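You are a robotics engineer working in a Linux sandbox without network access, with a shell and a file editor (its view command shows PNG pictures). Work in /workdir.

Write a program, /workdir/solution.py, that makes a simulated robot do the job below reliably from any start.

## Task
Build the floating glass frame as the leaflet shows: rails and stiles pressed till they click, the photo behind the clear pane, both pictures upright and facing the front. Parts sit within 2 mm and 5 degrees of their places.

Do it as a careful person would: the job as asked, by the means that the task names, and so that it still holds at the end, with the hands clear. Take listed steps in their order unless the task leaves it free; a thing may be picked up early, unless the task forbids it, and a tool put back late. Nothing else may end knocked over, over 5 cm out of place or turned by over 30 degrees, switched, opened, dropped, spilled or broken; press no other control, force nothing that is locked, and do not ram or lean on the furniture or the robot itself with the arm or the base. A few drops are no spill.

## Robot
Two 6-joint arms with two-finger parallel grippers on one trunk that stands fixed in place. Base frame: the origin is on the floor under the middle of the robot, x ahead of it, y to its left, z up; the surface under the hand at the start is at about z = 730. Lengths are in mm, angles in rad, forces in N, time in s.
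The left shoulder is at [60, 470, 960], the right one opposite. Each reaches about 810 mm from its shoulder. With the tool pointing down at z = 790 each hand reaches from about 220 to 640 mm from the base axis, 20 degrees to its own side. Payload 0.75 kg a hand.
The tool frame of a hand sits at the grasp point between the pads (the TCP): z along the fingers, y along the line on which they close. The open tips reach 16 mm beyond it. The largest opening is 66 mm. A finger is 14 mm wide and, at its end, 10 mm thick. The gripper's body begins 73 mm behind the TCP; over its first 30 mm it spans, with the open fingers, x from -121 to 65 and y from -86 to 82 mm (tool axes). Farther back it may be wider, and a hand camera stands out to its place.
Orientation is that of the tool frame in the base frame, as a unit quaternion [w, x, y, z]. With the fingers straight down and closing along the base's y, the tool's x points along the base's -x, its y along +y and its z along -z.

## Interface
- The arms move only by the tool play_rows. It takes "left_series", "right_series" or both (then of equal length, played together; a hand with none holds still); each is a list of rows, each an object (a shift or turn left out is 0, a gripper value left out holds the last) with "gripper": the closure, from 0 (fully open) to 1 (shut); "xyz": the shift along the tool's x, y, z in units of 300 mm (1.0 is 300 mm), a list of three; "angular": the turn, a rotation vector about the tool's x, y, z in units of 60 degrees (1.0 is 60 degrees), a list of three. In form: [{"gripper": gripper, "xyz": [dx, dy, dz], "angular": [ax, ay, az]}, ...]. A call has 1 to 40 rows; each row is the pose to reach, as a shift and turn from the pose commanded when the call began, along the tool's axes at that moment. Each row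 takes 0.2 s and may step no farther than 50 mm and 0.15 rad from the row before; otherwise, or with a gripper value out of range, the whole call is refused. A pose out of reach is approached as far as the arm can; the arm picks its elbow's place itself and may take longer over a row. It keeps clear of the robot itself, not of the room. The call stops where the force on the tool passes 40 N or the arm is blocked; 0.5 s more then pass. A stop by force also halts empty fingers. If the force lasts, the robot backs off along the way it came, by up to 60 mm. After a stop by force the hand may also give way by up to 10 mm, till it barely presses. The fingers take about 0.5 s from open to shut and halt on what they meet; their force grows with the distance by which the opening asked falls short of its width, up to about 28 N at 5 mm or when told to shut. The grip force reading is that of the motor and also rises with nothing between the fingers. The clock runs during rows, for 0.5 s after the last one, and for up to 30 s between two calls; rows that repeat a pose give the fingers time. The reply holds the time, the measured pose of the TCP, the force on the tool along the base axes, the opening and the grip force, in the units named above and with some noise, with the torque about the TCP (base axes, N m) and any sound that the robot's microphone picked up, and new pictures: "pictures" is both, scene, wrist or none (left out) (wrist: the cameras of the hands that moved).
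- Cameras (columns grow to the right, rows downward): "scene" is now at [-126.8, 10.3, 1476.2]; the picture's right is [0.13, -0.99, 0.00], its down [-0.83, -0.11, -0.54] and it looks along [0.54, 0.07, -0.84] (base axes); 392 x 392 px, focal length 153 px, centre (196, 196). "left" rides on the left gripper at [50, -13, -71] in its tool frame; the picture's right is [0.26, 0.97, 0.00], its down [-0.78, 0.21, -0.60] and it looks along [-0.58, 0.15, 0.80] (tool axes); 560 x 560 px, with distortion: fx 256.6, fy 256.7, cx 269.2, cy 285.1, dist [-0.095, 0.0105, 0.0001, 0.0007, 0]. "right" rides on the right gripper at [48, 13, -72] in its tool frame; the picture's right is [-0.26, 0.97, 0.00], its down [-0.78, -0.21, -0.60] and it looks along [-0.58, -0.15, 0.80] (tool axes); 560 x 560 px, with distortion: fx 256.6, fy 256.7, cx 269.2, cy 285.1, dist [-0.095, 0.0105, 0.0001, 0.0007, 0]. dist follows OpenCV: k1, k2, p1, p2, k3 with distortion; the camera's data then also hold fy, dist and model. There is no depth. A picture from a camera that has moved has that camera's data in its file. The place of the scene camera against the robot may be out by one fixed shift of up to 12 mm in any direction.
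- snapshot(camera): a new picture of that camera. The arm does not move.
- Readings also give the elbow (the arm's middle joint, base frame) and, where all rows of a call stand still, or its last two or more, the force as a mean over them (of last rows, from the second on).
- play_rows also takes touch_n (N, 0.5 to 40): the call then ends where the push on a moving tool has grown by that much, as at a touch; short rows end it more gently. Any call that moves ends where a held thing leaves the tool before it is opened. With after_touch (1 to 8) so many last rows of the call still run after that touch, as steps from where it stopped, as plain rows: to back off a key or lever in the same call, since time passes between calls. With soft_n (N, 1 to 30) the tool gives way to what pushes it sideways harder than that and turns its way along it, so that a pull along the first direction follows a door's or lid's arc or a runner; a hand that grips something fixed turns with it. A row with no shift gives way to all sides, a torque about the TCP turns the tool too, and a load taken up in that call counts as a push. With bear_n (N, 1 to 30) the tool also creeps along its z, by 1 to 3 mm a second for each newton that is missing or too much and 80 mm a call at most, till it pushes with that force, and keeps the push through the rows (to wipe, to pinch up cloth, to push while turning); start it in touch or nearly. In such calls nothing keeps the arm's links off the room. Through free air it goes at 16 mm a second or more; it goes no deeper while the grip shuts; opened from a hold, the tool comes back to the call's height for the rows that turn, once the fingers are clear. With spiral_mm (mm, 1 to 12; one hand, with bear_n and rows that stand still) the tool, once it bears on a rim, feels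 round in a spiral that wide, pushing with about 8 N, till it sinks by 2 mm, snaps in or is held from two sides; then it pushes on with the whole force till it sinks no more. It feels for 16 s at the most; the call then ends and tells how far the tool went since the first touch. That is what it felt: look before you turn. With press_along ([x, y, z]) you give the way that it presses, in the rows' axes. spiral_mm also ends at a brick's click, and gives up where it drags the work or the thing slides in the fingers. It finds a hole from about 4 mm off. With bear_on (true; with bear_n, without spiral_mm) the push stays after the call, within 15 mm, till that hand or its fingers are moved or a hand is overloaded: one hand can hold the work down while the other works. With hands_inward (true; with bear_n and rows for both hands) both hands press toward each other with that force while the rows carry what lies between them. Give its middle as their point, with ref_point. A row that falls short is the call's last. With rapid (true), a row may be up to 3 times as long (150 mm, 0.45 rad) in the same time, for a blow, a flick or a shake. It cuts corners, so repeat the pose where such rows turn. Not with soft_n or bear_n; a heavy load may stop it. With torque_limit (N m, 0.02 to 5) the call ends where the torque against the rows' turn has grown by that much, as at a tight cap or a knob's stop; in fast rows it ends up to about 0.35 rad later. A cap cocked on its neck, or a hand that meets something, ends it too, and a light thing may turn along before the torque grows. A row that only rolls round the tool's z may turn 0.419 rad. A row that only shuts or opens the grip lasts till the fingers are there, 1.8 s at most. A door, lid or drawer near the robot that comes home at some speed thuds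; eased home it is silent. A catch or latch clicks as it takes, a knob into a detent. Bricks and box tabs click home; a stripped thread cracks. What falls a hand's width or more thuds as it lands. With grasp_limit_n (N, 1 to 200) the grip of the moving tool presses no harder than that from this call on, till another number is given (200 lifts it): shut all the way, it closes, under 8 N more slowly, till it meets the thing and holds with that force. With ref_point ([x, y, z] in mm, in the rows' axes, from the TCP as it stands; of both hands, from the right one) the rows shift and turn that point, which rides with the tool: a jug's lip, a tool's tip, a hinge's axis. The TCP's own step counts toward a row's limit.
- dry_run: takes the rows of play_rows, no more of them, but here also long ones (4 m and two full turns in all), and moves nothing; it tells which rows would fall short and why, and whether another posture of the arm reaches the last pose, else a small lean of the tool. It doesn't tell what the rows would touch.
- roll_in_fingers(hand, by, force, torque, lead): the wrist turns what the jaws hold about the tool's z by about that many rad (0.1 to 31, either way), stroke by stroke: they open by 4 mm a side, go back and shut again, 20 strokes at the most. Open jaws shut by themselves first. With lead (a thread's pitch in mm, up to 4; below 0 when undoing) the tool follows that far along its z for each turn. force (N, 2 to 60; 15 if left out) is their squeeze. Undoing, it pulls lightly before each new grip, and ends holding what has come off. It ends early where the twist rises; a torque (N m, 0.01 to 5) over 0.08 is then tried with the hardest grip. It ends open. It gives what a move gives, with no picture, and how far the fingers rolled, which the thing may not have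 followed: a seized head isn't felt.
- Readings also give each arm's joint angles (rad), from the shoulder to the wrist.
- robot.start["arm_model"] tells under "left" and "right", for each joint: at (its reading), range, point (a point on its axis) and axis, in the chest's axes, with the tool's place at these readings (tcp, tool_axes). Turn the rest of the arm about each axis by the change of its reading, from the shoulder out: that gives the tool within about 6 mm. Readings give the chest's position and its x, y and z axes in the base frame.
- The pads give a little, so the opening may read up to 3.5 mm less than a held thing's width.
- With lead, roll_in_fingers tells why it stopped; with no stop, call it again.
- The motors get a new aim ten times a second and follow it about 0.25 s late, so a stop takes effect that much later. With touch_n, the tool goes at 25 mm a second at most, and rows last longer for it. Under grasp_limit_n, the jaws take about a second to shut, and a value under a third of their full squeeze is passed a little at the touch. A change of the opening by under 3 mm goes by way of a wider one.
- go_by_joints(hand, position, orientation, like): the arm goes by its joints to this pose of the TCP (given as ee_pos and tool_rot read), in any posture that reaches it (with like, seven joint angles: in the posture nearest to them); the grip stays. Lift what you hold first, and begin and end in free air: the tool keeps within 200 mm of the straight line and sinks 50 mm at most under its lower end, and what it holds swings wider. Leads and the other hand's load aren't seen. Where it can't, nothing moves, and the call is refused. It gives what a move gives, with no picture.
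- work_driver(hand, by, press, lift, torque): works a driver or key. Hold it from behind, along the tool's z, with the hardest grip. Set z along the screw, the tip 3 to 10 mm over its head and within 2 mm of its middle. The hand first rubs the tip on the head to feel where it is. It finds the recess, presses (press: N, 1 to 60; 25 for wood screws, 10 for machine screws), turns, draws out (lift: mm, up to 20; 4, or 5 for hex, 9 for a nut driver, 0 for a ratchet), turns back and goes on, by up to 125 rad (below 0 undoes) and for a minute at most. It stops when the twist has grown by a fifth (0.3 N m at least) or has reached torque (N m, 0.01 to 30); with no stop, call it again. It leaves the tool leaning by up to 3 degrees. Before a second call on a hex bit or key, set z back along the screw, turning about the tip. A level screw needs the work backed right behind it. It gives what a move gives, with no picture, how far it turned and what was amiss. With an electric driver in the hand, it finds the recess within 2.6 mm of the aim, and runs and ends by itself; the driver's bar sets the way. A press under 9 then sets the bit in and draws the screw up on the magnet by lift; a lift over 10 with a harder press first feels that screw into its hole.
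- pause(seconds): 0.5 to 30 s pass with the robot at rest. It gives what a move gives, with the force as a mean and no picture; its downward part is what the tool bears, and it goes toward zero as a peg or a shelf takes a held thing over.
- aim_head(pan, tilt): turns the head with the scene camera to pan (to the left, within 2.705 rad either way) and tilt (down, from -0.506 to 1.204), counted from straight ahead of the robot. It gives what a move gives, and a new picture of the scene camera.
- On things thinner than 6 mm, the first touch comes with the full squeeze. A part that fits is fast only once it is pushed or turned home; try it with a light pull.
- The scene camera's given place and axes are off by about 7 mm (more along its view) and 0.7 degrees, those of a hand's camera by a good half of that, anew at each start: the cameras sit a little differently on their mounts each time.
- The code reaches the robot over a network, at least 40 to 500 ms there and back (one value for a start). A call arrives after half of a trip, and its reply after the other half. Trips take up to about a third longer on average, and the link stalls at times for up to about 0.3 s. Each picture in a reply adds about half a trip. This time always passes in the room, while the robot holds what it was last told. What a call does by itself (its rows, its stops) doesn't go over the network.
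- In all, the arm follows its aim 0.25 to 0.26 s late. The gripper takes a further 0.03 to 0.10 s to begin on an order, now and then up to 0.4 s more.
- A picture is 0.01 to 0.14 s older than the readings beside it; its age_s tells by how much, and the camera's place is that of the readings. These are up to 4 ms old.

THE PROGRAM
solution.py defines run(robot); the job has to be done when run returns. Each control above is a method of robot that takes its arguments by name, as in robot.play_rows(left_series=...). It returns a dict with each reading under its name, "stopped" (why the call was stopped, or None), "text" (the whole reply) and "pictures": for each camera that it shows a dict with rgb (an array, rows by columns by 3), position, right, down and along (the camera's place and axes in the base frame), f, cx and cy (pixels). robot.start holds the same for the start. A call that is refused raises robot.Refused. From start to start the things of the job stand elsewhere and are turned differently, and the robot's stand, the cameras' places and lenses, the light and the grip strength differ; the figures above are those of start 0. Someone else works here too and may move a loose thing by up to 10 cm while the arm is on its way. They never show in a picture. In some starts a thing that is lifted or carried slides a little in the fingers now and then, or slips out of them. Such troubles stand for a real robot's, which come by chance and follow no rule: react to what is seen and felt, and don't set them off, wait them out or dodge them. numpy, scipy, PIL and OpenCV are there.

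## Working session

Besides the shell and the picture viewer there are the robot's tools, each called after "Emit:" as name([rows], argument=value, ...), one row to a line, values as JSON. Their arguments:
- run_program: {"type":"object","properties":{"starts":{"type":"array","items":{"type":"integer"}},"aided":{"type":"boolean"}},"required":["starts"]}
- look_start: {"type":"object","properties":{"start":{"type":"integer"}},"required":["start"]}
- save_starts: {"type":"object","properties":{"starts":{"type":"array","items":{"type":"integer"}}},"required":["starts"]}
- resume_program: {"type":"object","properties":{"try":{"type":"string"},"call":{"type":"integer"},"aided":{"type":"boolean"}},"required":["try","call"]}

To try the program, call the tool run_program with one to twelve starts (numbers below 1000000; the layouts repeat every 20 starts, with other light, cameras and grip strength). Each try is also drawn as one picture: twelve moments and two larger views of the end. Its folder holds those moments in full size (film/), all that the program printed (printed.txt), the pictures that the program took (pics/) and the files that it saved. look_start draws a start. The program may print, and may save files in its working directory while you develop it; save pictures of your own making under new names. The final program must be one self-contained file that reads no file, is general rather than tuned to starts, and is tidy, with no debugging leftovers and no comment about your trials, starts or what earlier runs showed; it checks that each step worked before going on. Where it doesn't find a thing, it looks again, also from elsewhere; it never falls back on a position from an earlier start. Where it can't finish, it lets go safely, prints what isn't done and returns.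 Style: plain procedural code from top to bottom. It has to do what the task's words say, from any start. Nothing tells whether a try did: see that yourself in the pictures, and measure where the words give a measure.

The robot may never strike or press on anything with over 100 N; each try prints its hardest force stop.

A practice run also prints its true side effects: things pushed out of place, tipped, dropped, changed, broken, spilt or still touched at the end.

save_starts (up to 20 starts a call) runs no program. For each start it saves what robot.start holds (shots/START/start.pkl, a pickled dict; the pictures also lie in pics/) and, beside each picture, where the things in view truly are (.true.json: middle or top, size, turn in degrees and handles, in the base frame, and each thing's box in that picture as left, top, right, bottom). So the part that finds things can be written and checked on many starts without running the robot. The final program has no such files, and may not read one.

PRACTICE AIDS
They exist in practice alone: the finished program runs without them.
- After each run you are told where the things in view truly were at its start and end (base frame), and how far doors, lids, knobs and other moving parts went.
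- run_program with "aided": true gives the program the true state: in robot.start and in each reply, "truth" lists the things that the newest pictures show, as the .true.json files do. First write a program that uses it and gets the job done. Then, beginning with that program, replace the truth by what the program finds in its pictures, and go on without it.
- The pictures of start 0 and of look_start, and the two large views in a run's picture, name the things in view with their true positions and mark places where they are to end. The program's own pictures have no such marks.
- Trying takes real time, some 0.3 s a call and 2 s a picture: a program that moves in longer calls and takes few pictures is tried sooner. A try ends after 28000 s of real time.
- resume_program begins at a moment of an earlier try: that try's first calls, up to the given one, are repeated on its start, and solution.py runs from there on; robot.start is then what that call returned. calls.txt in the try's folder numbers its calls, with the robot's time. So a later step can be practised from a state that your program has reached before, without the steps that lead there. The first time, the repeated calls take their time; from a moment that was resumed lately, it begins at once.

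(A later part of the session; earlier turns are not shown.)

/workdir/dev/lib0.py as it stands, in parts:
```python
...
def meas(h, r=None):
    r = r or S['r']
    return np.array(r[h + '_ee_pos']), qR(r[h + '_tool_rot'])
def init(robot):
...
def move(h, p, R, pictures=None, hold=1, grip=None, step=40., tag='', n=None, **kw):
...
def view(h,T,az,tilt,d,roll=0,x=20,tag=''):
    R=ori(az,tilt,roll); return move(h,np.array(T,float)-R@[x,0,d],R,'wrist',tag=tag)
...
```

View /workdir/pics/b.png

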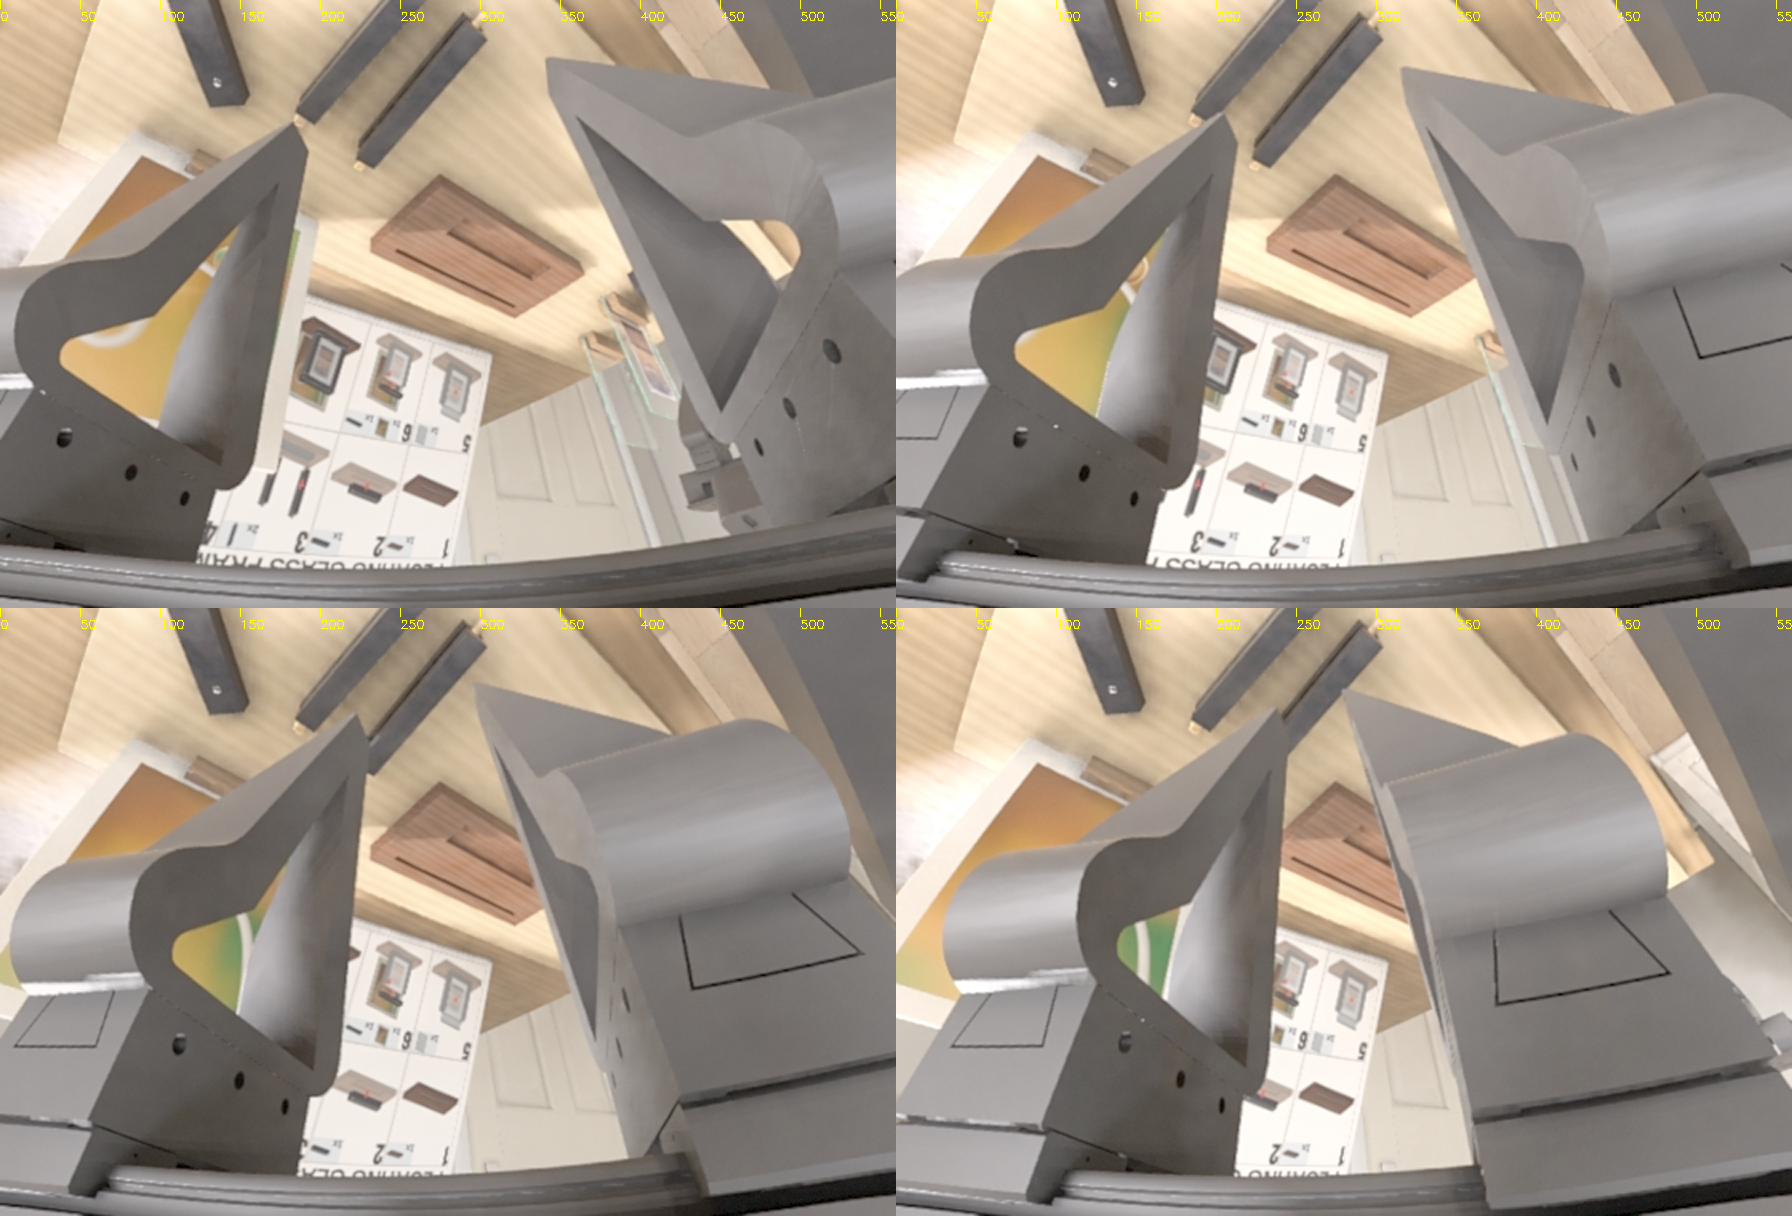

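```bash
cd /workdir; cat > dev/fing.py <<'E'
import numpy as np,cv2
from scipy.optimize import least_squares
from scipy.spatial.transform import Rotation as Rot
r=np.array([-0.256,0.967,0]); a=np.array([-0.577,-0.153,0.802]); r/=np.linalg.norm(r); a-=r*(a@r); a/=np.linalg.norm(a); d=np.cross(a,r); Rc=np.c_[r,d,a]
K=np.array([[256.6,0,269.2],[0,256.7,285.1],[0,0,1]]); D=np.array([-0.095,0.0105,0.0001,0.0007,0])
O=[66.1,46,29.9,16.9]
obs={'A':[(0,-1,295,123),(0,1,547,58),(1,-1,329,113),(1,1,506,68),(2,-1,357,106),(2,1,473,76),(3,-1,381,101),(3,1,447,81)],
'B':[(0,-1,308,152),(0,1,549,92),(1,-1,341,144),(1,1,510,100),(2,-1,367,138)],
'C':[(0,-1,140,250),(0,1,690,138),(1,1,607,156),(2,1,540,170)],
'D':[(0,-1,43,392),(0,1,838,275),(1,-1,92,385),(1,1,716,302),(2,-1,150,380),(2,1,620,319),(3,-1,204,377),(3,1,539,329)],
'E':[(0,-1,252,470),(0,1,712,432),(1,-1,297,470),(2,-1,335,467)],
'F':[(2,1,850,274),(2,-1,25,389),(3,1,772,289),(3,-1,66,386)],
'G':[(1,1,735,114),(2,1,668,126),(3,1,622,138),(0,1,808,92)],
'H':[(0,-1,15,335),(1,-1,73,322),(2,-1,129,312),(3,-1,181,305)],
'I':[(0,-1,65,438),(0,1,832,351),(1,-1,125,438),(1,1,719,375),(2,-1,180,436),(2,1,626,392)],
'J':[(1,-1,36,515),(2,-1,92,520),(3,-1,149,521),(1,1,808,470),(2,1,678,497),(3,1,578,509)]}
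names=list(obs)
def f(x):
    c=x[:3]; P=x[3:].reshape(-1,3); res=[]
    for n,p in zip(names,P):
        for k,s,u,v in obs[n]:
            X=np.array([p[0],s*(p[1]+O[k]/2),p[2]])
            uv=cv2.projectPoints(((X-c)@Rc)[None],np.zeros(3),np.zeros(3),K,D)[0].ravel()
            res+=list(uv-[(u+.5)/1.6-.5,(v+.5)/1.6-.5+180])
        if n in 'ABCEH': res.append(p[1]*2)
    res+=[(P[0,2]-16)*10,(P[0,0]+P[1,0])*10,(P[1,2]-16)*3]
    return res
x0=np.r_[48,13,-72,np.array([[5,0,16],[-5,0,16],[15,0,-20],[20,0,-50],[-20,0,-45],[20,20,-50],[15,15,-20],[25,0,-45],[10,0,-55],[20,0,-65]]).ravel()]
s=least_squares(f,x0); print(s.x[:3].round(1),np.std(s.fun))
for n,p in zip(names,s.x[3:].reshape(-1,3)): print(n,p.round(1))
E
python3 dev/fing.py
```

```text
[ 46.9  15.5 -76.1] 2.232874594678985
A [ 4.6 -0.1 16. ]
B [-4.6 -0.1 15.9]
C [ 15.1   5.3 -36.9]
D [ 14.6   7.9 -57.5]
E [-25.1   4.5 -54.4]
F [ 15.4  26.4 -58. ]
G [ 14.3  23.4 -32.5]
H [ 23.3   4.  -55.9]
I [  8.    7.7 -60.6]
J [ 14.    7.8 -69.8]
```

```bash
cd /workdir; sed -i "s/if n in 'ABCEH': res.append(p\[1\]\*2)/if n in '': res.append(p[1]*2)/" dev/fing.py; python3 dev/fing.py; cat >> dev/fing.py <<'E'
i=0
for n in names:
    k=2*len(obs[n]); print(n,np.round(s.fun[i:i+k],1)); i+=k
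E
python3 dev/fing.py | tail -10
```

```text
[ 47.5  15.8 -77.3] 1.2384503498365638
A [ 4.7  0.1 16. ]
B [-4.7  0.2 15.9]
C [ 14.8   6.3 -36.9]
D [ 14.8   8.3 -58.4]
E [-33.5   9.3 -52.9]
F [ 15.5  27.  -58.9]
G [ 14.9  23.6 -33.7]
H [ 21.7   7.3 -55.2]
I [  8.1   8.2 -61.6]
J [ 14.1   8.2 -70.9]
B [-0.2 -1.3  1.4  1.1  0.1 -1.2  1.1  1.7  1.3 -1.6]
C [-0.5  0.1 -0.7  0.4 -0.3 -0.   0.7 -0.3]
D [-3.8 -3.8 -1.2  1.2  2.8 -1.4  0.7  0.2  1.  -0.5 -0.4  1.  -1.5 -1.1
  1.4  2.9]
E [-0.   1.6 -0.6 -3.4 -0.   0.8  0.2  1.6]
F [-0.1  0.1  1.1 -1.4  0.3  1.4 -1.3 -0.7]
G [-1.1 -1.1  1.8 -0.4 -1.2 -1.1  0.6  2.6]
H [-0.8 -3.6  0.4 -0.1  0.4  1.6 -0.   1.6]
I [-0.1 -1.1 -0.2  1.1 -0.2 -1.2 -0.   0.8 -0.2 -0.6  0.4  0.3]
J [-2.3 -1.5  1.4 -1.5  1.6  0.3 -0.1  1.7  1.4 -0.6 -0.5  0.6]
```

```bash
cd /workdir; cat > dev/geo.py <<'E'
import itertools
import re

import cv2
import numpy as np
from scipy.spatial.transform import Rotation

# ---------------------------------------------------------------- poses (4 x 4, mm)

X, Y, Z = np.eye(3)
HANDS = ("left", "right")
OTHER = {"left": "right", "right": "left"}


def pose(p=(0, 0, 0), R=None):
    T = np.eye(4)
    T[:3, 3] = p
    if R is not None:
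        T[:3, :3] = R
    return T


def shift(x=0.0, y=0.0, z=0.0):
    return pose((x, y, z))


def turn(axis, degrees):
    return pose(R=Rotation.from_rotvec(np.radians(degrees) * np.asarray(axis, float)).as_matrix())


def inv(T):
    return pose(-T[:3, :3].T @ T[:3, 3], T[:3, :3].T)


def apply(T, points):
    return np.asarray(points, float) @ T[:3, :3].T + T[:3, 3]


def from_twist(d):
    return pose(d[:3], Rotation.from_rotvec(d[3:]).as_matrix())


def twist(T):
    return np.r_[T[:3, 3], Rotation.from_matrix(T[:3, :3]).as_rotvec()]


def unit(v):
    return v / np.maximum(np.linalg.norm(v, axis=-1, keepdims=True), 1e-9)


def aim(azimuth, tilt, roll=0.0):
    """Tool orientation: straight down, leaned by tilt toward azimuth, rolled about its own axis."""
    return turn(Z, azimuth) @ turn(Y, 180 - tilt) @ turn(Z, roll)


def spread(mm, degrees):
    """Covariance of a pose from its standard deviations (one or three of each)."""
    return np.diag(np.r_[np.ones(3) * mm, np.radians(np.ones(3) * degrees)] ** 2 + 1e-12)

E
cat > dev/shapes.py <<'E'

# ---------------------------------------------------------------- shapes

UNKNOWN, BOARD, WALNUT, BLACK, PALE, WHITE, GLASS, STAND, HOLLOW, PRINT, HAND = range(11)
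COLOURS = np.log([[125, 110, 95], [205, 175, 125], [125, 75, 55], [42, 42, 46], [215, 175, 115], [215, 212, 205],
                  [110, 165, 145], [150, 105, 70], [18, 14, 12], [130, 95, 60], [35, 35, 35]])
CORNER_PAIRS = [(a, b) for a in range(8) for b in range(a) if bin(a ^ b).count("1") == 1]
FACES = [(0, 1, 3), (4, 7, 5), (0, 5, 1), (2, 3, 7), (0, 2, 6), (1, 7, 3)]


def box(x0, x1, y0, y1, z0, z1):
    return np.array(list(itertools.product((x0, x1), (y0, y1), (z0, z1))), float)


def wedge(z0, rect0, z1, rect1):
    """Corners of a solid that runs from one rectangle (x0, x1, y0, y1) to another."""
    corners = box(*rect0, z0, z1)
    corners[1::2] = box(*rect1, z0, z1)[1::2]
    return corners


def cut(blocks, hole):
    """The boxes that remain when a box is taken out of some boxes."""
    rest = []
    for block in blocks:
        lo, hi = block[0].copy(), block[7].copy()
        if (hole[0] >= hi).any() or (hole[7] <= lo).any():
            rest.append(block)
            continue
        for k in range(3):
            for end, limit, other in ((lo, hole[0, k], hi), (hi, hole[7, k], lo)):
                if lo[k] < limit < hi[k]:
                    far = other.copy()
                    far[k] = limit
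                    rest.append(box(*np.sort([end, far], axis=0).T.ravel()))
                    end[k] = limit
    return rest


def planes_of(corners):
    a, b, c = (corners[[face[k] for face in FACES]] for k in range(3))
    normals = unit(np.cross(b - a, c - a))
    normals *= np.sign(np.sum(normals * (a - corners.mean(0)), axis=1))[:, None]
    return np.c_[normals, np.sum(normals * a, axis=1)]


def shape(solids, holes=(), pins=(), pitch=3.0):
    """A rigid thing: solids as (corners, material), box holes in the first solid, round pins along z."""
    main = [solids[0][0]]
    for hole in holes:
        main = cut(main, hole)
    blocks = [(corners, solids[0][1]) for corners in main] + list(solids[1:])
    lines = [(c[a], c[b], 0.0) for c in [s[0] for s in solids] + list(holes) for a, b in CORNER_PAIRS]
    for x, y, z0, z1, radius in pins:
        blocks.append((box(x - .8 * radius, x + .8 * radius, y - .8 * radius, y + .8 * radius, z0, z1), PALE))
        lines += [(np.array([x, y, z0]), np.array([x, y, z1]), side * radius) for side in (-1, 1)]
    points, tangents, radii, line_ids = [], [], [], []
    for k, (a, b, radius) in enumerate(lines):
        length = np.linalg.norm(b - a)
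        if length > 4:
            n = int(np.clip(length / pitch, 4, 40))
            points.append(a + np.outer((np.arange(n) + 1) / (n + 1), b - a))
            tangents += [(b - a) / length] * n
            radii += [radius] * n
            line_ids += [k] * n
    return {"planes": np.array([planes_of(c) for c, _ in blocks]), "materials": np.array([m for _, m in blocks]),
            "outer": [planes_of(c) for c, _ in solids], "hollow": solids[0][0][[0, 7]] if len(holes) else None,
            "corners": np.vstack([c for c, _ in blocks]), "points": np.vstack(points), "tangents": np.array(tangents),
            "radii": np.array(radii), "lines": np.array(line_ids)}


def hand_solids(opening, grow=0.0):
    """The gripper in its tool frame: fingers first, then slider, body, camera and the housing opposite it."""
    solids = []
    for side in (-1, 1):
        for corners in (wedge(-37, (-27 - grow, 15 + grow, 6 - grow, 25 + grow),
                              16 + grow, (-5 - grow, 5 + grow, -grow, 1 + grow)),
                        wedge(-75, (-22 - grow, 16 + grow, 8 - grow, 28 + grow),
                              -58, (-33 - grow, 21 + grow, 8 - grow, 28 + grow)),
                        wedge(-58, (-33 - grow, 23 + grow, 8 - grow, 28 + grow),
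                              -47, (-31 - grow, 23 + grow, 7 - grow, 27 + grow)),
                        wedge(-47, (-31 - grow, 23 + grow, 7 - grow, 27 + grow),
                              -35, (-27 - grow, 16 + grow, 6 - grow, 25 + grow))):
            solids.append((corners + [0, opening / 2, 0]) * [1, side, 1])
    return solids + [box(-28, 24, -86, 86, -105, -73), box(-45, 35, -35, 35, -200, -105),
                     box(-121, -45, -25, 25, -145, -82)]

E
cat > dev/vis.py <<'E'

# ---------------------------------------------------------------- seeing: fitting shapes to edges in pictures
# A node is a pose (T) on a parent node with a covariance (cov), and may carry a shape.

RNG = np.random.default_rng(0)


def node(T, cov=None, parent=None, form=None):
    return {"T": T, "cov": cov, "parent": parent, "shape": form}


def chain(n):
    return [] if n is None else chain(n["parent"]) + [n]


def where(n):
    return n["T"] if n["parent"] is None else where(n["parent"]) @ n["T"]


def project(view, points):
    """Pixels of points given in the camera's frame; far off the picture for what it cannot see."""
    xy = points[:, :2] / np.maximum(points[:, 2:], 1e-3)
    r2 = np.sum(xy * xy, axis=1, keepdims=True)
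    k1, k2, p1, p2 = view["dist"][:4]
    bent = xy * (1 + k1 * r2 + k2 * r2 * r2) + 2 * xy * (xy @ [p2, p1])[:, None] + r2 * [p2, p1]
    return np.where(r2 < 4.5, bent * view["f"] + view["centre"], -1e4)


def rays_of(view, pixels):
    bent = (np.asarray(pixels, float) - view["centre"]) / view["f"]
    xy = bent
    k1, k2, p1, p2 = view["dist"][:4]
    for _ in range(12):
        r2 = np.sum(xy * xy, axis=1, keepdims=True)
        xy = (bent - 2 * xy * (xy @ [p2, p1])[:, None] - r2 * [p2, p1]) / (1 + k1 * r2 + k2 * r2 * r2)
    return unit(np.c_[xy, np.ones(len(xy))])


def cast(things, origin, rays):
    """What rays from a point meet first: distance, material, surface normal and index of the thing."""
    count = len(rays)
    depth, material = np.full(count, np.inf), np.full(count, UNKNOWN)
    normal, owner = np.zeros((count, 3)), np.full(count, -1)
    for index, thing in enumerate(things):
        T, form = where(thing), thing["shape"]
        start, ways = apply(inv(T), origin), rays @ T[:3, :3]
        planes = form["planes"]
        slope = np.einsum("nk,bfk->nbf", ways, planes[..., :3], optimize=True)
        slope[np.abs(slope) < 1e-9] = 1e-9
        reach = (planes[..., 3] - planes[..., :3] @ start) / slope
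        entries = np.where(slope < 0, reach, -np.inf)
        enter, leave = entries.max(2), np.where(slope > 0, reach, np.inf).min(2)
        enter[(enter > leave) | (enter < 1)] = np.inf
        block = enter.argmin(1)
        distance = enter[np.arange(count), block]
        nearer = np.flatnonzero(distance < depth)
        block = block[nearer]
        depth[nearer], owner[nearer] = distance[nearer], index
        material[nearer] = form["materials"][block]
        normal[nearer] = planes[block, entries[nearer, block].argmax(1), :3] @ T[:3, :3].T
        if form["hollow"] is not None:
            spot = start + ways[nearer] * distance[nearer, None]
            inside = ((spot > form["hollow"][0] + .02) & (spot < form["hollow"][1] - .02)).all(1)
            material[nearer[inside]] = HOLLOW
    return depth, material, normal, owner


def visible_edges(view, things, targets):
    """Points on the edges of the target things that the view should show, with the colour step at each."""
    camera = where(view["node"])
    size = view["image"].shape[0]
    parts = []
    for thing in targets:
        T, form = where(thing), thing["shape"]
        points, tangents = apply(T, form["points"]), form["tangents"] @ T[:3, :3].T
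        points = points + form["radii"][:, None] * unit(np.cross(tangents, points - camera[:3, 3]))
        pixels = project(view, apply(inv(camera), points))
        along = project(view, apply(inv(camera), points + .1 * tangents)) - pixels
        keep = (pixels > 5).all(1) & (pixels < size - 6).all(1) & (np.linalg.norm(along, axis=1) > .02)
        index = [thing is t for t in things].index(True)
        parts.append((points[keep], pixels[keep], unit(along[keep]), np.full(keep.sum(), index),
                      form["lines"][keep] + 1000 * index, form["radii"][keep]))
    points, pixels, along, owner, line, radius = (np.concatenate(p) for p in zip(*parts))
    across = along[:, ::-1] * [-1, 1]
    distance = np.linalg.norm(points - camera[:3, 3], axis=1)
    sides = []
    for side in (1, -1):
        offset = side * (0.05 + .25 * np.abs(radius) * view["f"][0] / distance)
        sides.append(cast(things + view["blockers"], camera[:3, 3],
                          rays_of(view, pixels + offset[:, None] * across) @ camera[:3, :3].T))
    (da, ma, na, oa), (db, mb, nb, ob) = sides
    slack = 1.0 + 3 * np.abs(radius)
    keep = (np.minimum(da, db) > distance - slack) & (ma != HAND) & (mb != HAND)
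    keep &= ((oa == owner) & (da < distance + 2 * slack)) | ((ob == owner) & (db < distance + 2 * slack))
    keep &= (ma != mb) | (np.sum(na * nb, axis=1) < .8)
    keep &= (ma != HOLLOW) | (mb != HOLLOW)
    step = COLOURS[ma] - COLOURS[mb]
    step -= .7 * step.mean(1, keepdims=True)
    signed = np.abs(step).sum(1) > .15
    step[~signed] = 1
    return {"points": points[keep], "pixels": pixels[keep], "across": across[keep], "owner": owner[keep],
            "line": line[keep], "signed": signed[keep], "step": unit(step[keep]), "sides": np.c_[ma, mb][keep]}


def edge_candidates(view, edges, reach):
    """For each edge point the best colour steps across it within reach: their offsets (px) and strengths."""
    offsets = np.arange(-reach - 2, reach + 2.1, .5)
    across = edges["across"]
    profile = 0
    for slide in (-1.5, 0, 1.5):
        at = edges["pixels"] + slide * across[:, ::-1] * [-1, 1]
        grid = (at[:, None] + offsets[None, :, None] * across[:, None]).astype(np.float32)
        profile = profile + cv2.remap(view["image"], grid, None, cv2.INTER_CUBIC, borderMode=cv2.BORDER_REPLICATE) / 3
    rise = profile[:, 4:] - profile[:, :-4]
    level = (profile[:, 4:] + profile[:, :-4]) / 2
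    contrast = np.einsum("nsc,nc->ns", rise / level, edges["step"])
    slope = np.einsum("nsc,nc->ns", rise, edges["step"] / level.mean(1))
    flip = np.where(edges["signed"][:, None], 1, np.sign(contrast))
    contrast, slope = contrast * flip, slope * flip
    left, mid, right = slope[:, :-2], slope[:, 1:-1], slope[:, 2:]
    peak = np.where((mid > left) & (mid >= right), np.maximum(contrast[:, 1:-1], 0), 0)
    best = np.argsort(-peak, axis=1)[:, :2 + int(reach // 3)]
    left, mid, right, peak = (np.take_along_axis(a, best, 1) for a in (left, mid, right, peak))
    place = offsets[3:-3][best] + .25 * (left - right) / np.minimum(left - 2 * mid + right, -1e-9)
    return np.where(peak > 0, place, 0), peak ** 2 / (peak ** 2 + .12 ** 2) * np.where(edges["signed"], 1, .6)[:, None]


def edge_jacobian(view, edges, things, free):
    """How far each edge point moves across its edge (px) when the free nodes move."""
    camera = where(view["node"])
    local = apply(inv(camera), edges["points"])
    gradient = np.stack([np.sum((project(view, local + .01 * axis) - edges["pixels"]) * edges["across"], axis=1) / .01
                         for axis in (X, Y, Z)], axis=1) @ camera[:3, :3].T
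    J = np.zeros((len(local), 6 * len(free)))
    for k, n in enumerate(free):
        carries = np.array([any(n is c for c in chain(t)) for t in things], float)[edges["owner"]]
        carries -= any(n is c for c in chain(view["node"]))
        T = where(n)
        g = gradient @ T[:3, :3] * carries[:, None]
        J[:, 6 * k:6 * k + 6] = np.c_[g, np.cross(apply(inv(T), edges["points"]), g)]
    return J


def agreement(residuals, place, strength, width):
    """Per point and candidate: how well it bears out the given offsets of the edge points."""
    return strength * np.exp(-.5 * ((residuals[..., None] - place) / width) ** 2)


def coarse_search(J, place, strength, mean, cov):
    """The change of the poses that most edge points agree on, by sampling ever closer to the best samples."""
    pick = RNG.permutation(len(J))[:260]
    J, place, strength = J[pick], place[pick], strength[pick]
    grid = np.arange(-60, 60.1, .5)
    precision, centre, scatter = np.linalg.inv(cov), mean, cov
    for width in (4, 3, 2.5, 2, 1.6, 1.3, 1.1, 1):
        table = np.log1p(4 * agreement(grid[:, None], place, strength, width).max(2)).T.astype(np.float32)
        trials = centre + RNG.standard_normal((1500, len(mean))) @ np.linalg.cholesky(scatter).T
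        trials[0], trials[1] = centre, mean
        cells = np.clip(np.rint((trials @ J.T + 60) * 2), 0, len(grid) - 1).astype(int)
        cost = 1.5 * np.einsum("nk,kl,nl->n", trials - mean, precision, trials - mean)
        cost -= table[np.arange(len(J)), cells].sum(1) * 260 / max(len(J), 100)
        best = trials[np.argsort(cost)[:40]]
        centre = best[:10].mean(0)
        scatter = .8 * np.cov(best.T) + .1 * scatter
    return best[0]


def fit(views, things, targets, free, reaches=(14, 5, 3)):
    """Move the free nodes so that the targets' edges lie on the pictures' edges; update their covariances.

    Returns for each target the share of its edge points that were found and their number."""
    start = [n["T"] for n in free]
    prior = np.zeros((6 * len(free),) * 2)
    for k, n in enumerate(free):
        prior[6 * k:6 * k + 6, 6 * k:6 * k + 6] = n["cov"]
    precision = np.linalg.inv(prior)
    for reach in reaches:
        found = [(v, e) for v in views for e in [visible_edges(v, things, targets)] if len(e["owner"])]
        if not found:
            return [(0.0, 0)] * len(targets)
        J = np.vstack([edge_jacobian(v, e, things, free) for v, e in found])
        place, strength = (np.vstack(a) for a in zip(*[edge_candidates(v, e, reach) for v, e in found]))
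        line = np.concatenate([e["line"] + 100000 * k for k, (_, e) in enumerate(found)])
        _, line, members = np.unique(line, return_inverse=True, return_counts=True)
        trust = 1 / (.3 ** 2 + members[line] * .2 ** 2)
        back = np.concatenate([twist(inv(n["T"]) @ T) for n, T in zip(free, start)])
        change = coarse_search(J, place, strength, back, prior) if reach > 8 else np.zeros(len(back))
        for width in (1.5, 1.5, 1.2, 1, 1, .8, .8) if reach > 3 else (.8, .7, .6, .6, .6):
            votes = agreement(J @ change, place, strength, width)
            total = votes.sum(1) + 1e-9
            weight = total / (total + .25) * trust
            information = precision + J.T @ (J * weight[:, None])
            change = np.linalg.solve(information, precision @ back + J.T @ (weight * (votes * place).sum(1) / total))
        for k, n in enumerate(free):
            n["T"] = n["T"] @ from_twist(change[6 * k:6 * k + 6])
    cov = np.linalg.inv(information)
    for k, n in enumerate(free):
        n["cov"] = cov[6 * k:6 * k + 6, 6 * k:6 * k + 6]
    hit = agreement(J @ change, place, strength, .8).max(1) > .2
    owner = np.concatenate([e["owner"] for _, e in found])
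    counted = np.concatenate([e["signed"] for _, e in found])
    mine = [counted & (owner == [t is thing for thing in things].index(True)) for t in targets]
    return [(float(hit[m].mean()) if m.any() else 0.0, int(hit[m].sum())) for m in mine]


def make_view(picture, camera_node, blockers=()):
    image = cv2.GaussianBlur(picture["rgb"].astype(np.float32), (0, 0), .5) + 12
    return {"image": image, "node": camera_node, "blockers": list(blockers),
            "f": np.array([picture["f"], picture.get("fy", picture["f"])]),
            "centre": np.array([picture["cx"], picture["cy"]]) - .5, "dist": np.array(picture.get("dist", np.zeros(5)))}


def camera_pose(picture):
    axes = np.c_[picture["right"], picture["down"], picture["along"]]
    return pose(picture["position"], Rotation.from_matrix(axes).as_matrix())

E
cat > dev/dbg.py <<'E'
def overlay(view, things, targets, scale=2, gamma=0.7, text=''):
    im=np.clip(view['image']-12,0,255)[...,::-1]
    im=(255*(im/255)**gamma).astype(np.uint8)
    im=cv2.resize(im,None,fx=scale,fy=scale,interpolation=cv2.INTER_CUBIC)
    e=visible_edges(view,things,targets)
    if len(e['owner']):
        pl,st=edge_candidates(view,e,3)
        ok=agreement(np.zeros(len(pl)),pl,st,.8).max(1)>.2
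        for p,o,s in zip(e['pixels'],ok,e['signed']):
            q=((p+.5)*scale-.5)*16
            cv2.circle(im,(int(q[0]),int(q[1])),16,((0,255,0) if s else (255,255,0)) if o else ((0,0,255) if s else (255,0,255)),-1,cv2.LINE_AA,4)
    if im.shape[0]>=560*scale: im=im[::-1,::-1].copy()
    cv2.putText(im,text,(5,18),0,0.55,(0,255,255),1)
    return im
def montage(ims,path,w=3):
    ims=list(ims); w=min(w,len(ims))
    ims=[cv2.resize(i,ims[0].shape[1::-1]) for i in ims]
    while len(ims)%w: ims.append(np.zeros_like(ims[0]))
    cv2.imwrite(path,np.vstack([np.hstack(ims[i:i+w]) for i in range(0,len(ims),w)]))
def tw(T):
    d=twist(T); return np.r_[d[:3],np.degrees(d[3:])].round(2)
def sd(n):
    d=np.sqrt(np.diag(n['cov'])); return np.r_[d[:3],np.degrees(d[3:])].round(2)
def read_pose(r,h):
    q=r[h+'_tool_rot']; return pose(r[h+'_ee_pos'],Rotation.from_quat([*q[1:],q[0]]).as_matrix())
np.set_printoptions(precision=2,suppress=True,linewidth=220)
import pickle,time,sys
E
cat > dev/a1.py <<'E'
for f in ('geo','shapes','vis','dbg'): exec(open(f'dev/{f}.py').read())
PL=shape([(box(-55,55,-110,110,-20,0),WALNUT)],[box(-36,-5,-67.5,67.5,-8,1),box(32,39,-91,91,-12,1)])
BD=shape([(box(-175,175,-400,400,-9,0),BOARD)],pitch=12)
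L=pickle.load(open('runs/004_start0/log.pkl','rb'))
pl=node(shift(475,50,759),form=PL); bd=node(shift(425,50,739),form=BD)
ims=[]
for i in (1,2,4,5):
    r=L[i]; p=r['pictures']['left']; T=read_pose(r,'left')
    tool=node(T,spread(7,2.5)); cam=node(inv(T)@camera_pose(p),parent=tool)
    hand=node(np.eye(4),parent=tool,form=shape([(c,HAND) for c in hand_solids(r['left_opening'],4)]))
    v=make_view(p,cam,[hand]); t=time.time()
    q=fit([v],[pl,bd],[pl],[tool],(40,14,5,3))
    print(i,q,tw(inv(T)@tool['T']),sd(tool),time.time()-t)
    ims.append(overlay(v,[pl,bd],[pl,bd],1.5))
montage(ims,'pics/a.png',2)
E
python3 dev/a1.py
```

```text
1 [(0.9024390243902439, 111)] [-10.53   1.43   1.83  -0.57   1.66  -1.16] [1.42 1.17 0.3  0.36 0.44 0.12] 0.3307332992553711
2 [(0.9029126213592233, 93)] [-10.69   2.96   1.32   0.02   1.88  -1.11] [0.61 0.58 0.18 0.24 0.3  0.11] 0.2144925594329834
4 [(0.5753424657534246, 84)] [ 5.38  2.47 -8.48 -1.51  0.54 -0.71] [0.38 1.86 0.2  0.63 0.31 0.09] 0.34004855155944824
5 [(0.6071428571428571, 68)] [-10.64   0.32   2.53   1.28   1.4   -1.1 ] [1.32 1.17 1.11 0.65 0.39 0.32] 0.15178585052490234
```

View /workdir/pics/a.png

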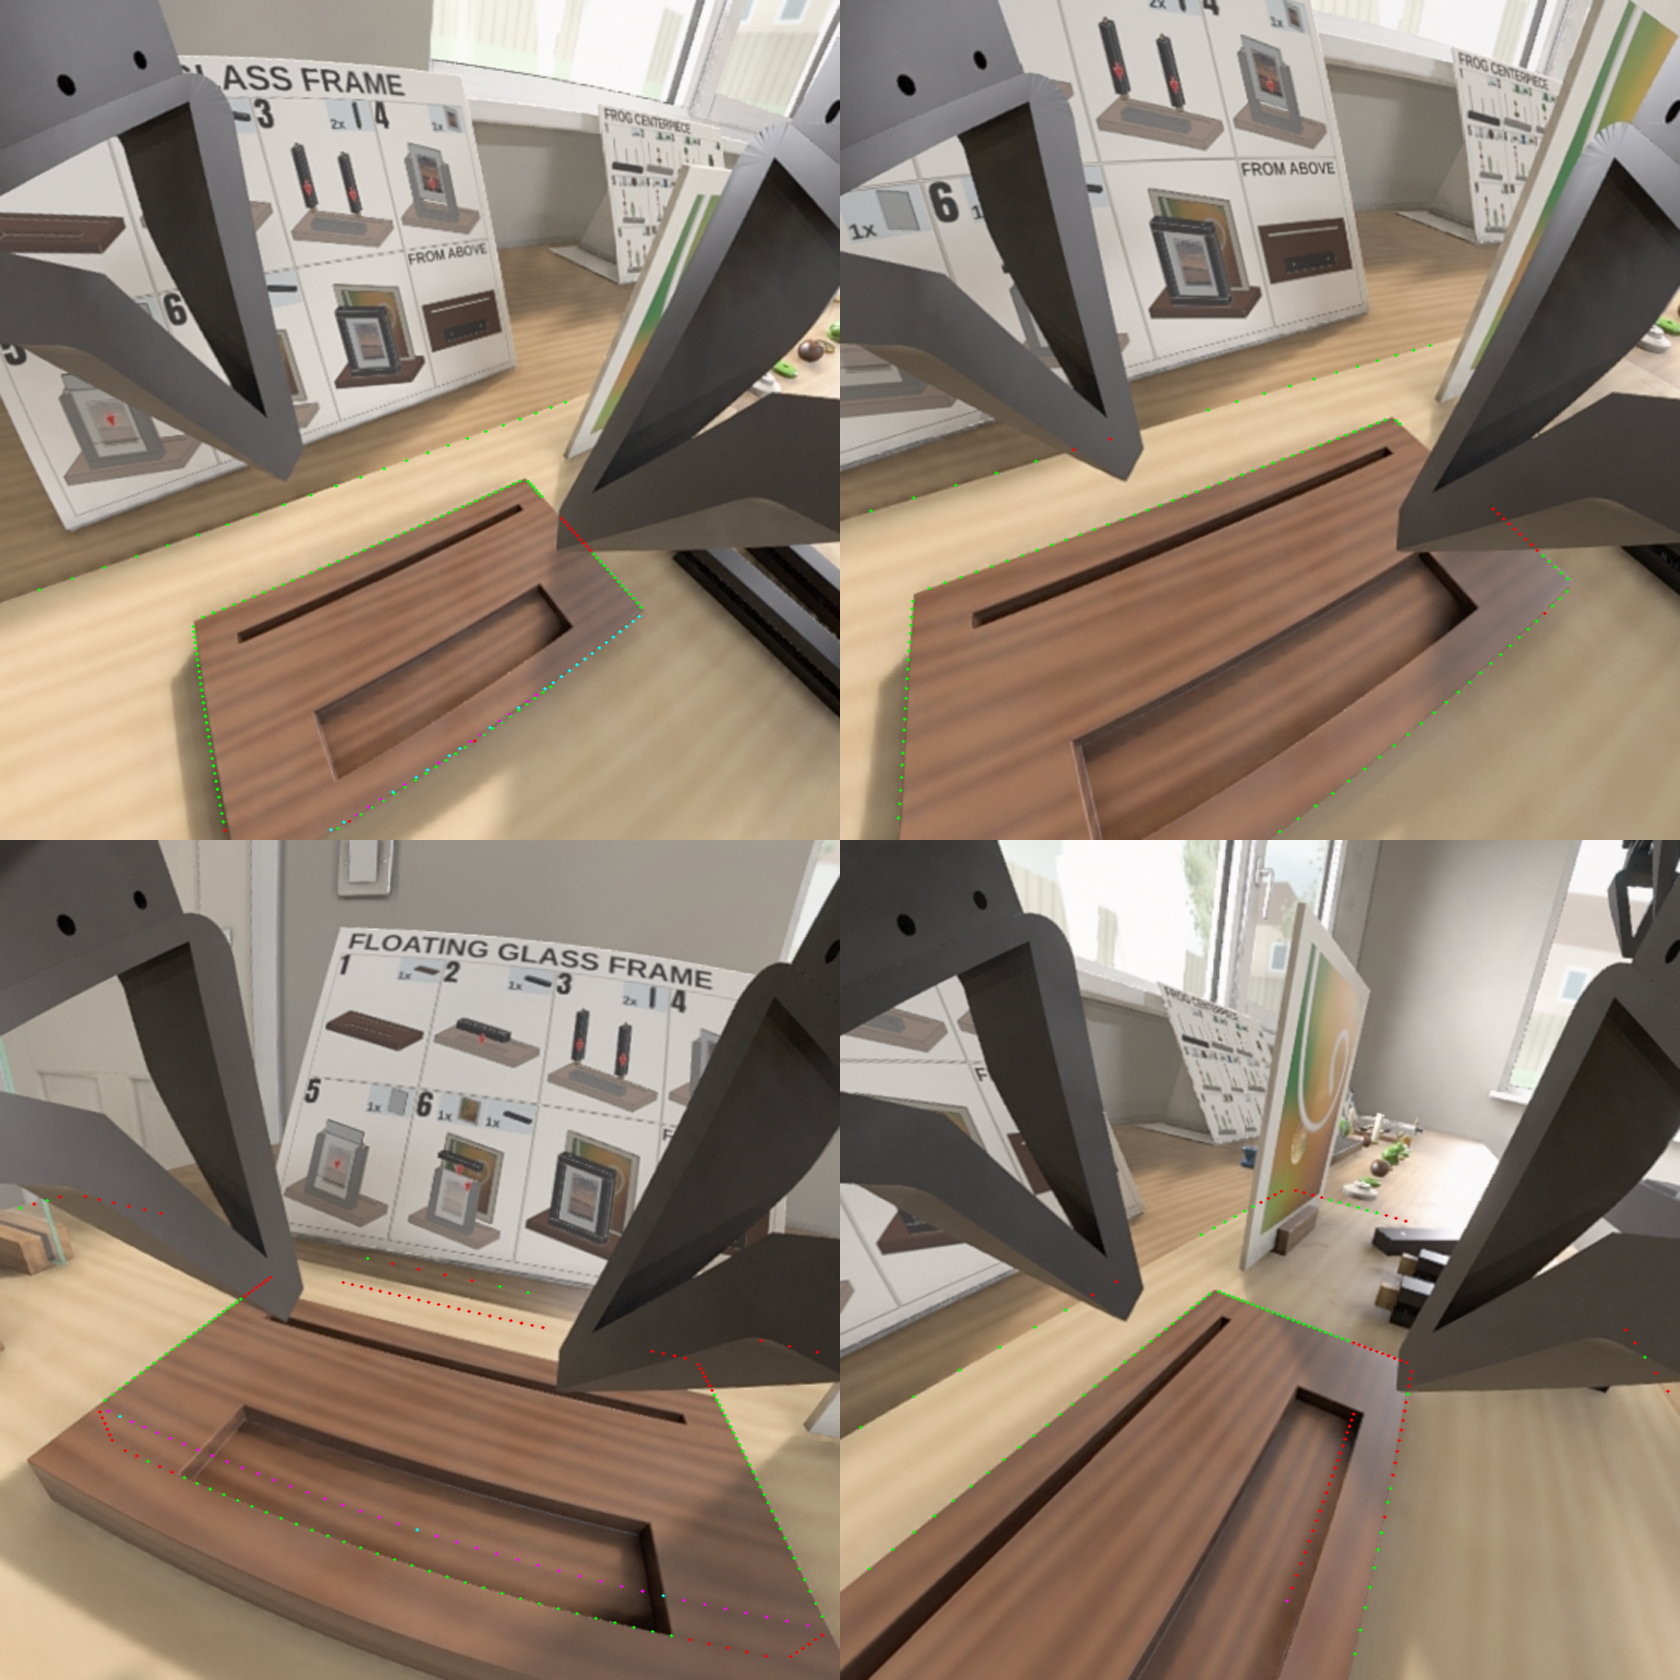

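```bash
cd /workdir; cat >> dev/dbg.py <<'E'
def rectify(view,T,u,v,ru,rv_,k=4,gamma=0.7,w=0):
    """picture on the plane of frame T spanned by axes u, v (offset w along the third axis); ticks each 10 mm"""
    us=np.arange(ru[0],ru[1],1/k); vs=np.arange(rv_[0],rv_[1],1/k)
    P=us[None,:,None]*u+vs[:,None,None]*v+w*np.abs(np.cross(u,v))
    px=project(view,apply(inv(where(view['node']))@T,P.reshape(-1,3))).reshape(len(vs),len(us),2).astype(np.float32)
    im=np.clip(cv2.remap(view['image'],px,None,cv2.INTER_CUBIC)-12,0,255)[...,::-1]
    im=np.ascontiguousarray((255*(im/255)**gamma).astype(np.uint8))
    for a in range(int(np.ceil(ru[0]/5))*5,int(ru[1]),5):
        x=int((a-ru[0])*k); cv2.line(im,(x,0),(x,10 if a%10==0 else 5),(0,255,255))
        if a%(10 if k>3 else 20)==0: cv2.putText(im,str(a),(x-8,22),0,0.35,(0,255,255))
    for a in range(int(np.ceil(rv_[0]/5))*5,int(rv_[1]),5):
        y=int((a-rv_[0])*k); cv2.line(im,(0,y),(10 if a%10==0 else 5,y),(0,255,255))
        if a%(10 if k>3 else 20)==0: cv2.putText(im,str(a),(12,y+3),0,0.35,(0,255,255))
    return im
E
cat > dev/a1.py <<'E'
for f in ('geo','shapes','vis','dbg'): exec(open(f'dev/{f}.py').read())
PL=shape([(box(-55,55,-110,110,-20,0),WALNUT)])
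BD=shape([(box(-175,175,-400,400,-9,0),BOARD)],pitch=12)
L=pickle.load(open('runs/004_start0/log.pkl','rb'))
pl=node(shift(475,50,759),form=PL); bd=node(shift(425,50,739),form=BD)
ims=[]
for i in (1,2,4,5):
    r=L[i]; p=r['pictures']['left']; T=read_pose(r,'left')
    tool=node(T@shift(-10,2,2)@turn(Y,1.7),spread(4,1.5)); cam=node(inv(T)@camera_pose(p),parent=tool)
    hand=node(np.eye(4),parent=tool,form=shape([(c,HAND) for c in hand_solids(r['left_opening'],6)]))
    v=make_view(p,cam,[hand]); t=time.time()
    q=fit([v],[pl,bd],[pl,bd],[tool],(30,14,5,3))
    print(i,q,tw(inv(T)@tool['T']),sd(tool),time.time()-t)
    ims.append(rectify(v,pl['T'],Y,X,(-115,115),(-60,60),4))
montage(ims,'pics/a.png',2)
E
python3 dev/a1.py
```

```text
1 [(0.9272727272727272, 102), (1.0, 22)] [-11.2    1.76   1.92  -0.46   1.87  -1.16] [0.83 0.65 0.26 0.2  0.25 0.11] 0.2671701908111572
2 [(0.9278350515463918, 90), (0.9375, 15)] [-10.64   2.67   1.22  -0.12   1.78  -1.09] [0.37 0.42 0.15 0.18 0.16 0.1 ] 0.15327095985412598
4 [(0.9008264462809917, 109), (0.4, 8)] [-14.6    3.65   2.88  -1.16   0.22  -0.81] [0.14 0.33 0.12 0.1  0.11 0.06] 0.20286059379577637
5 [(0.7875, 63), (0.5882352941176471, 20)] [-9.78  0.23  2.15  1.3   1.14 -0.88] [0.44 0.3  0.36 0.11 0.1  0.18] 0.1428391933441162
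```

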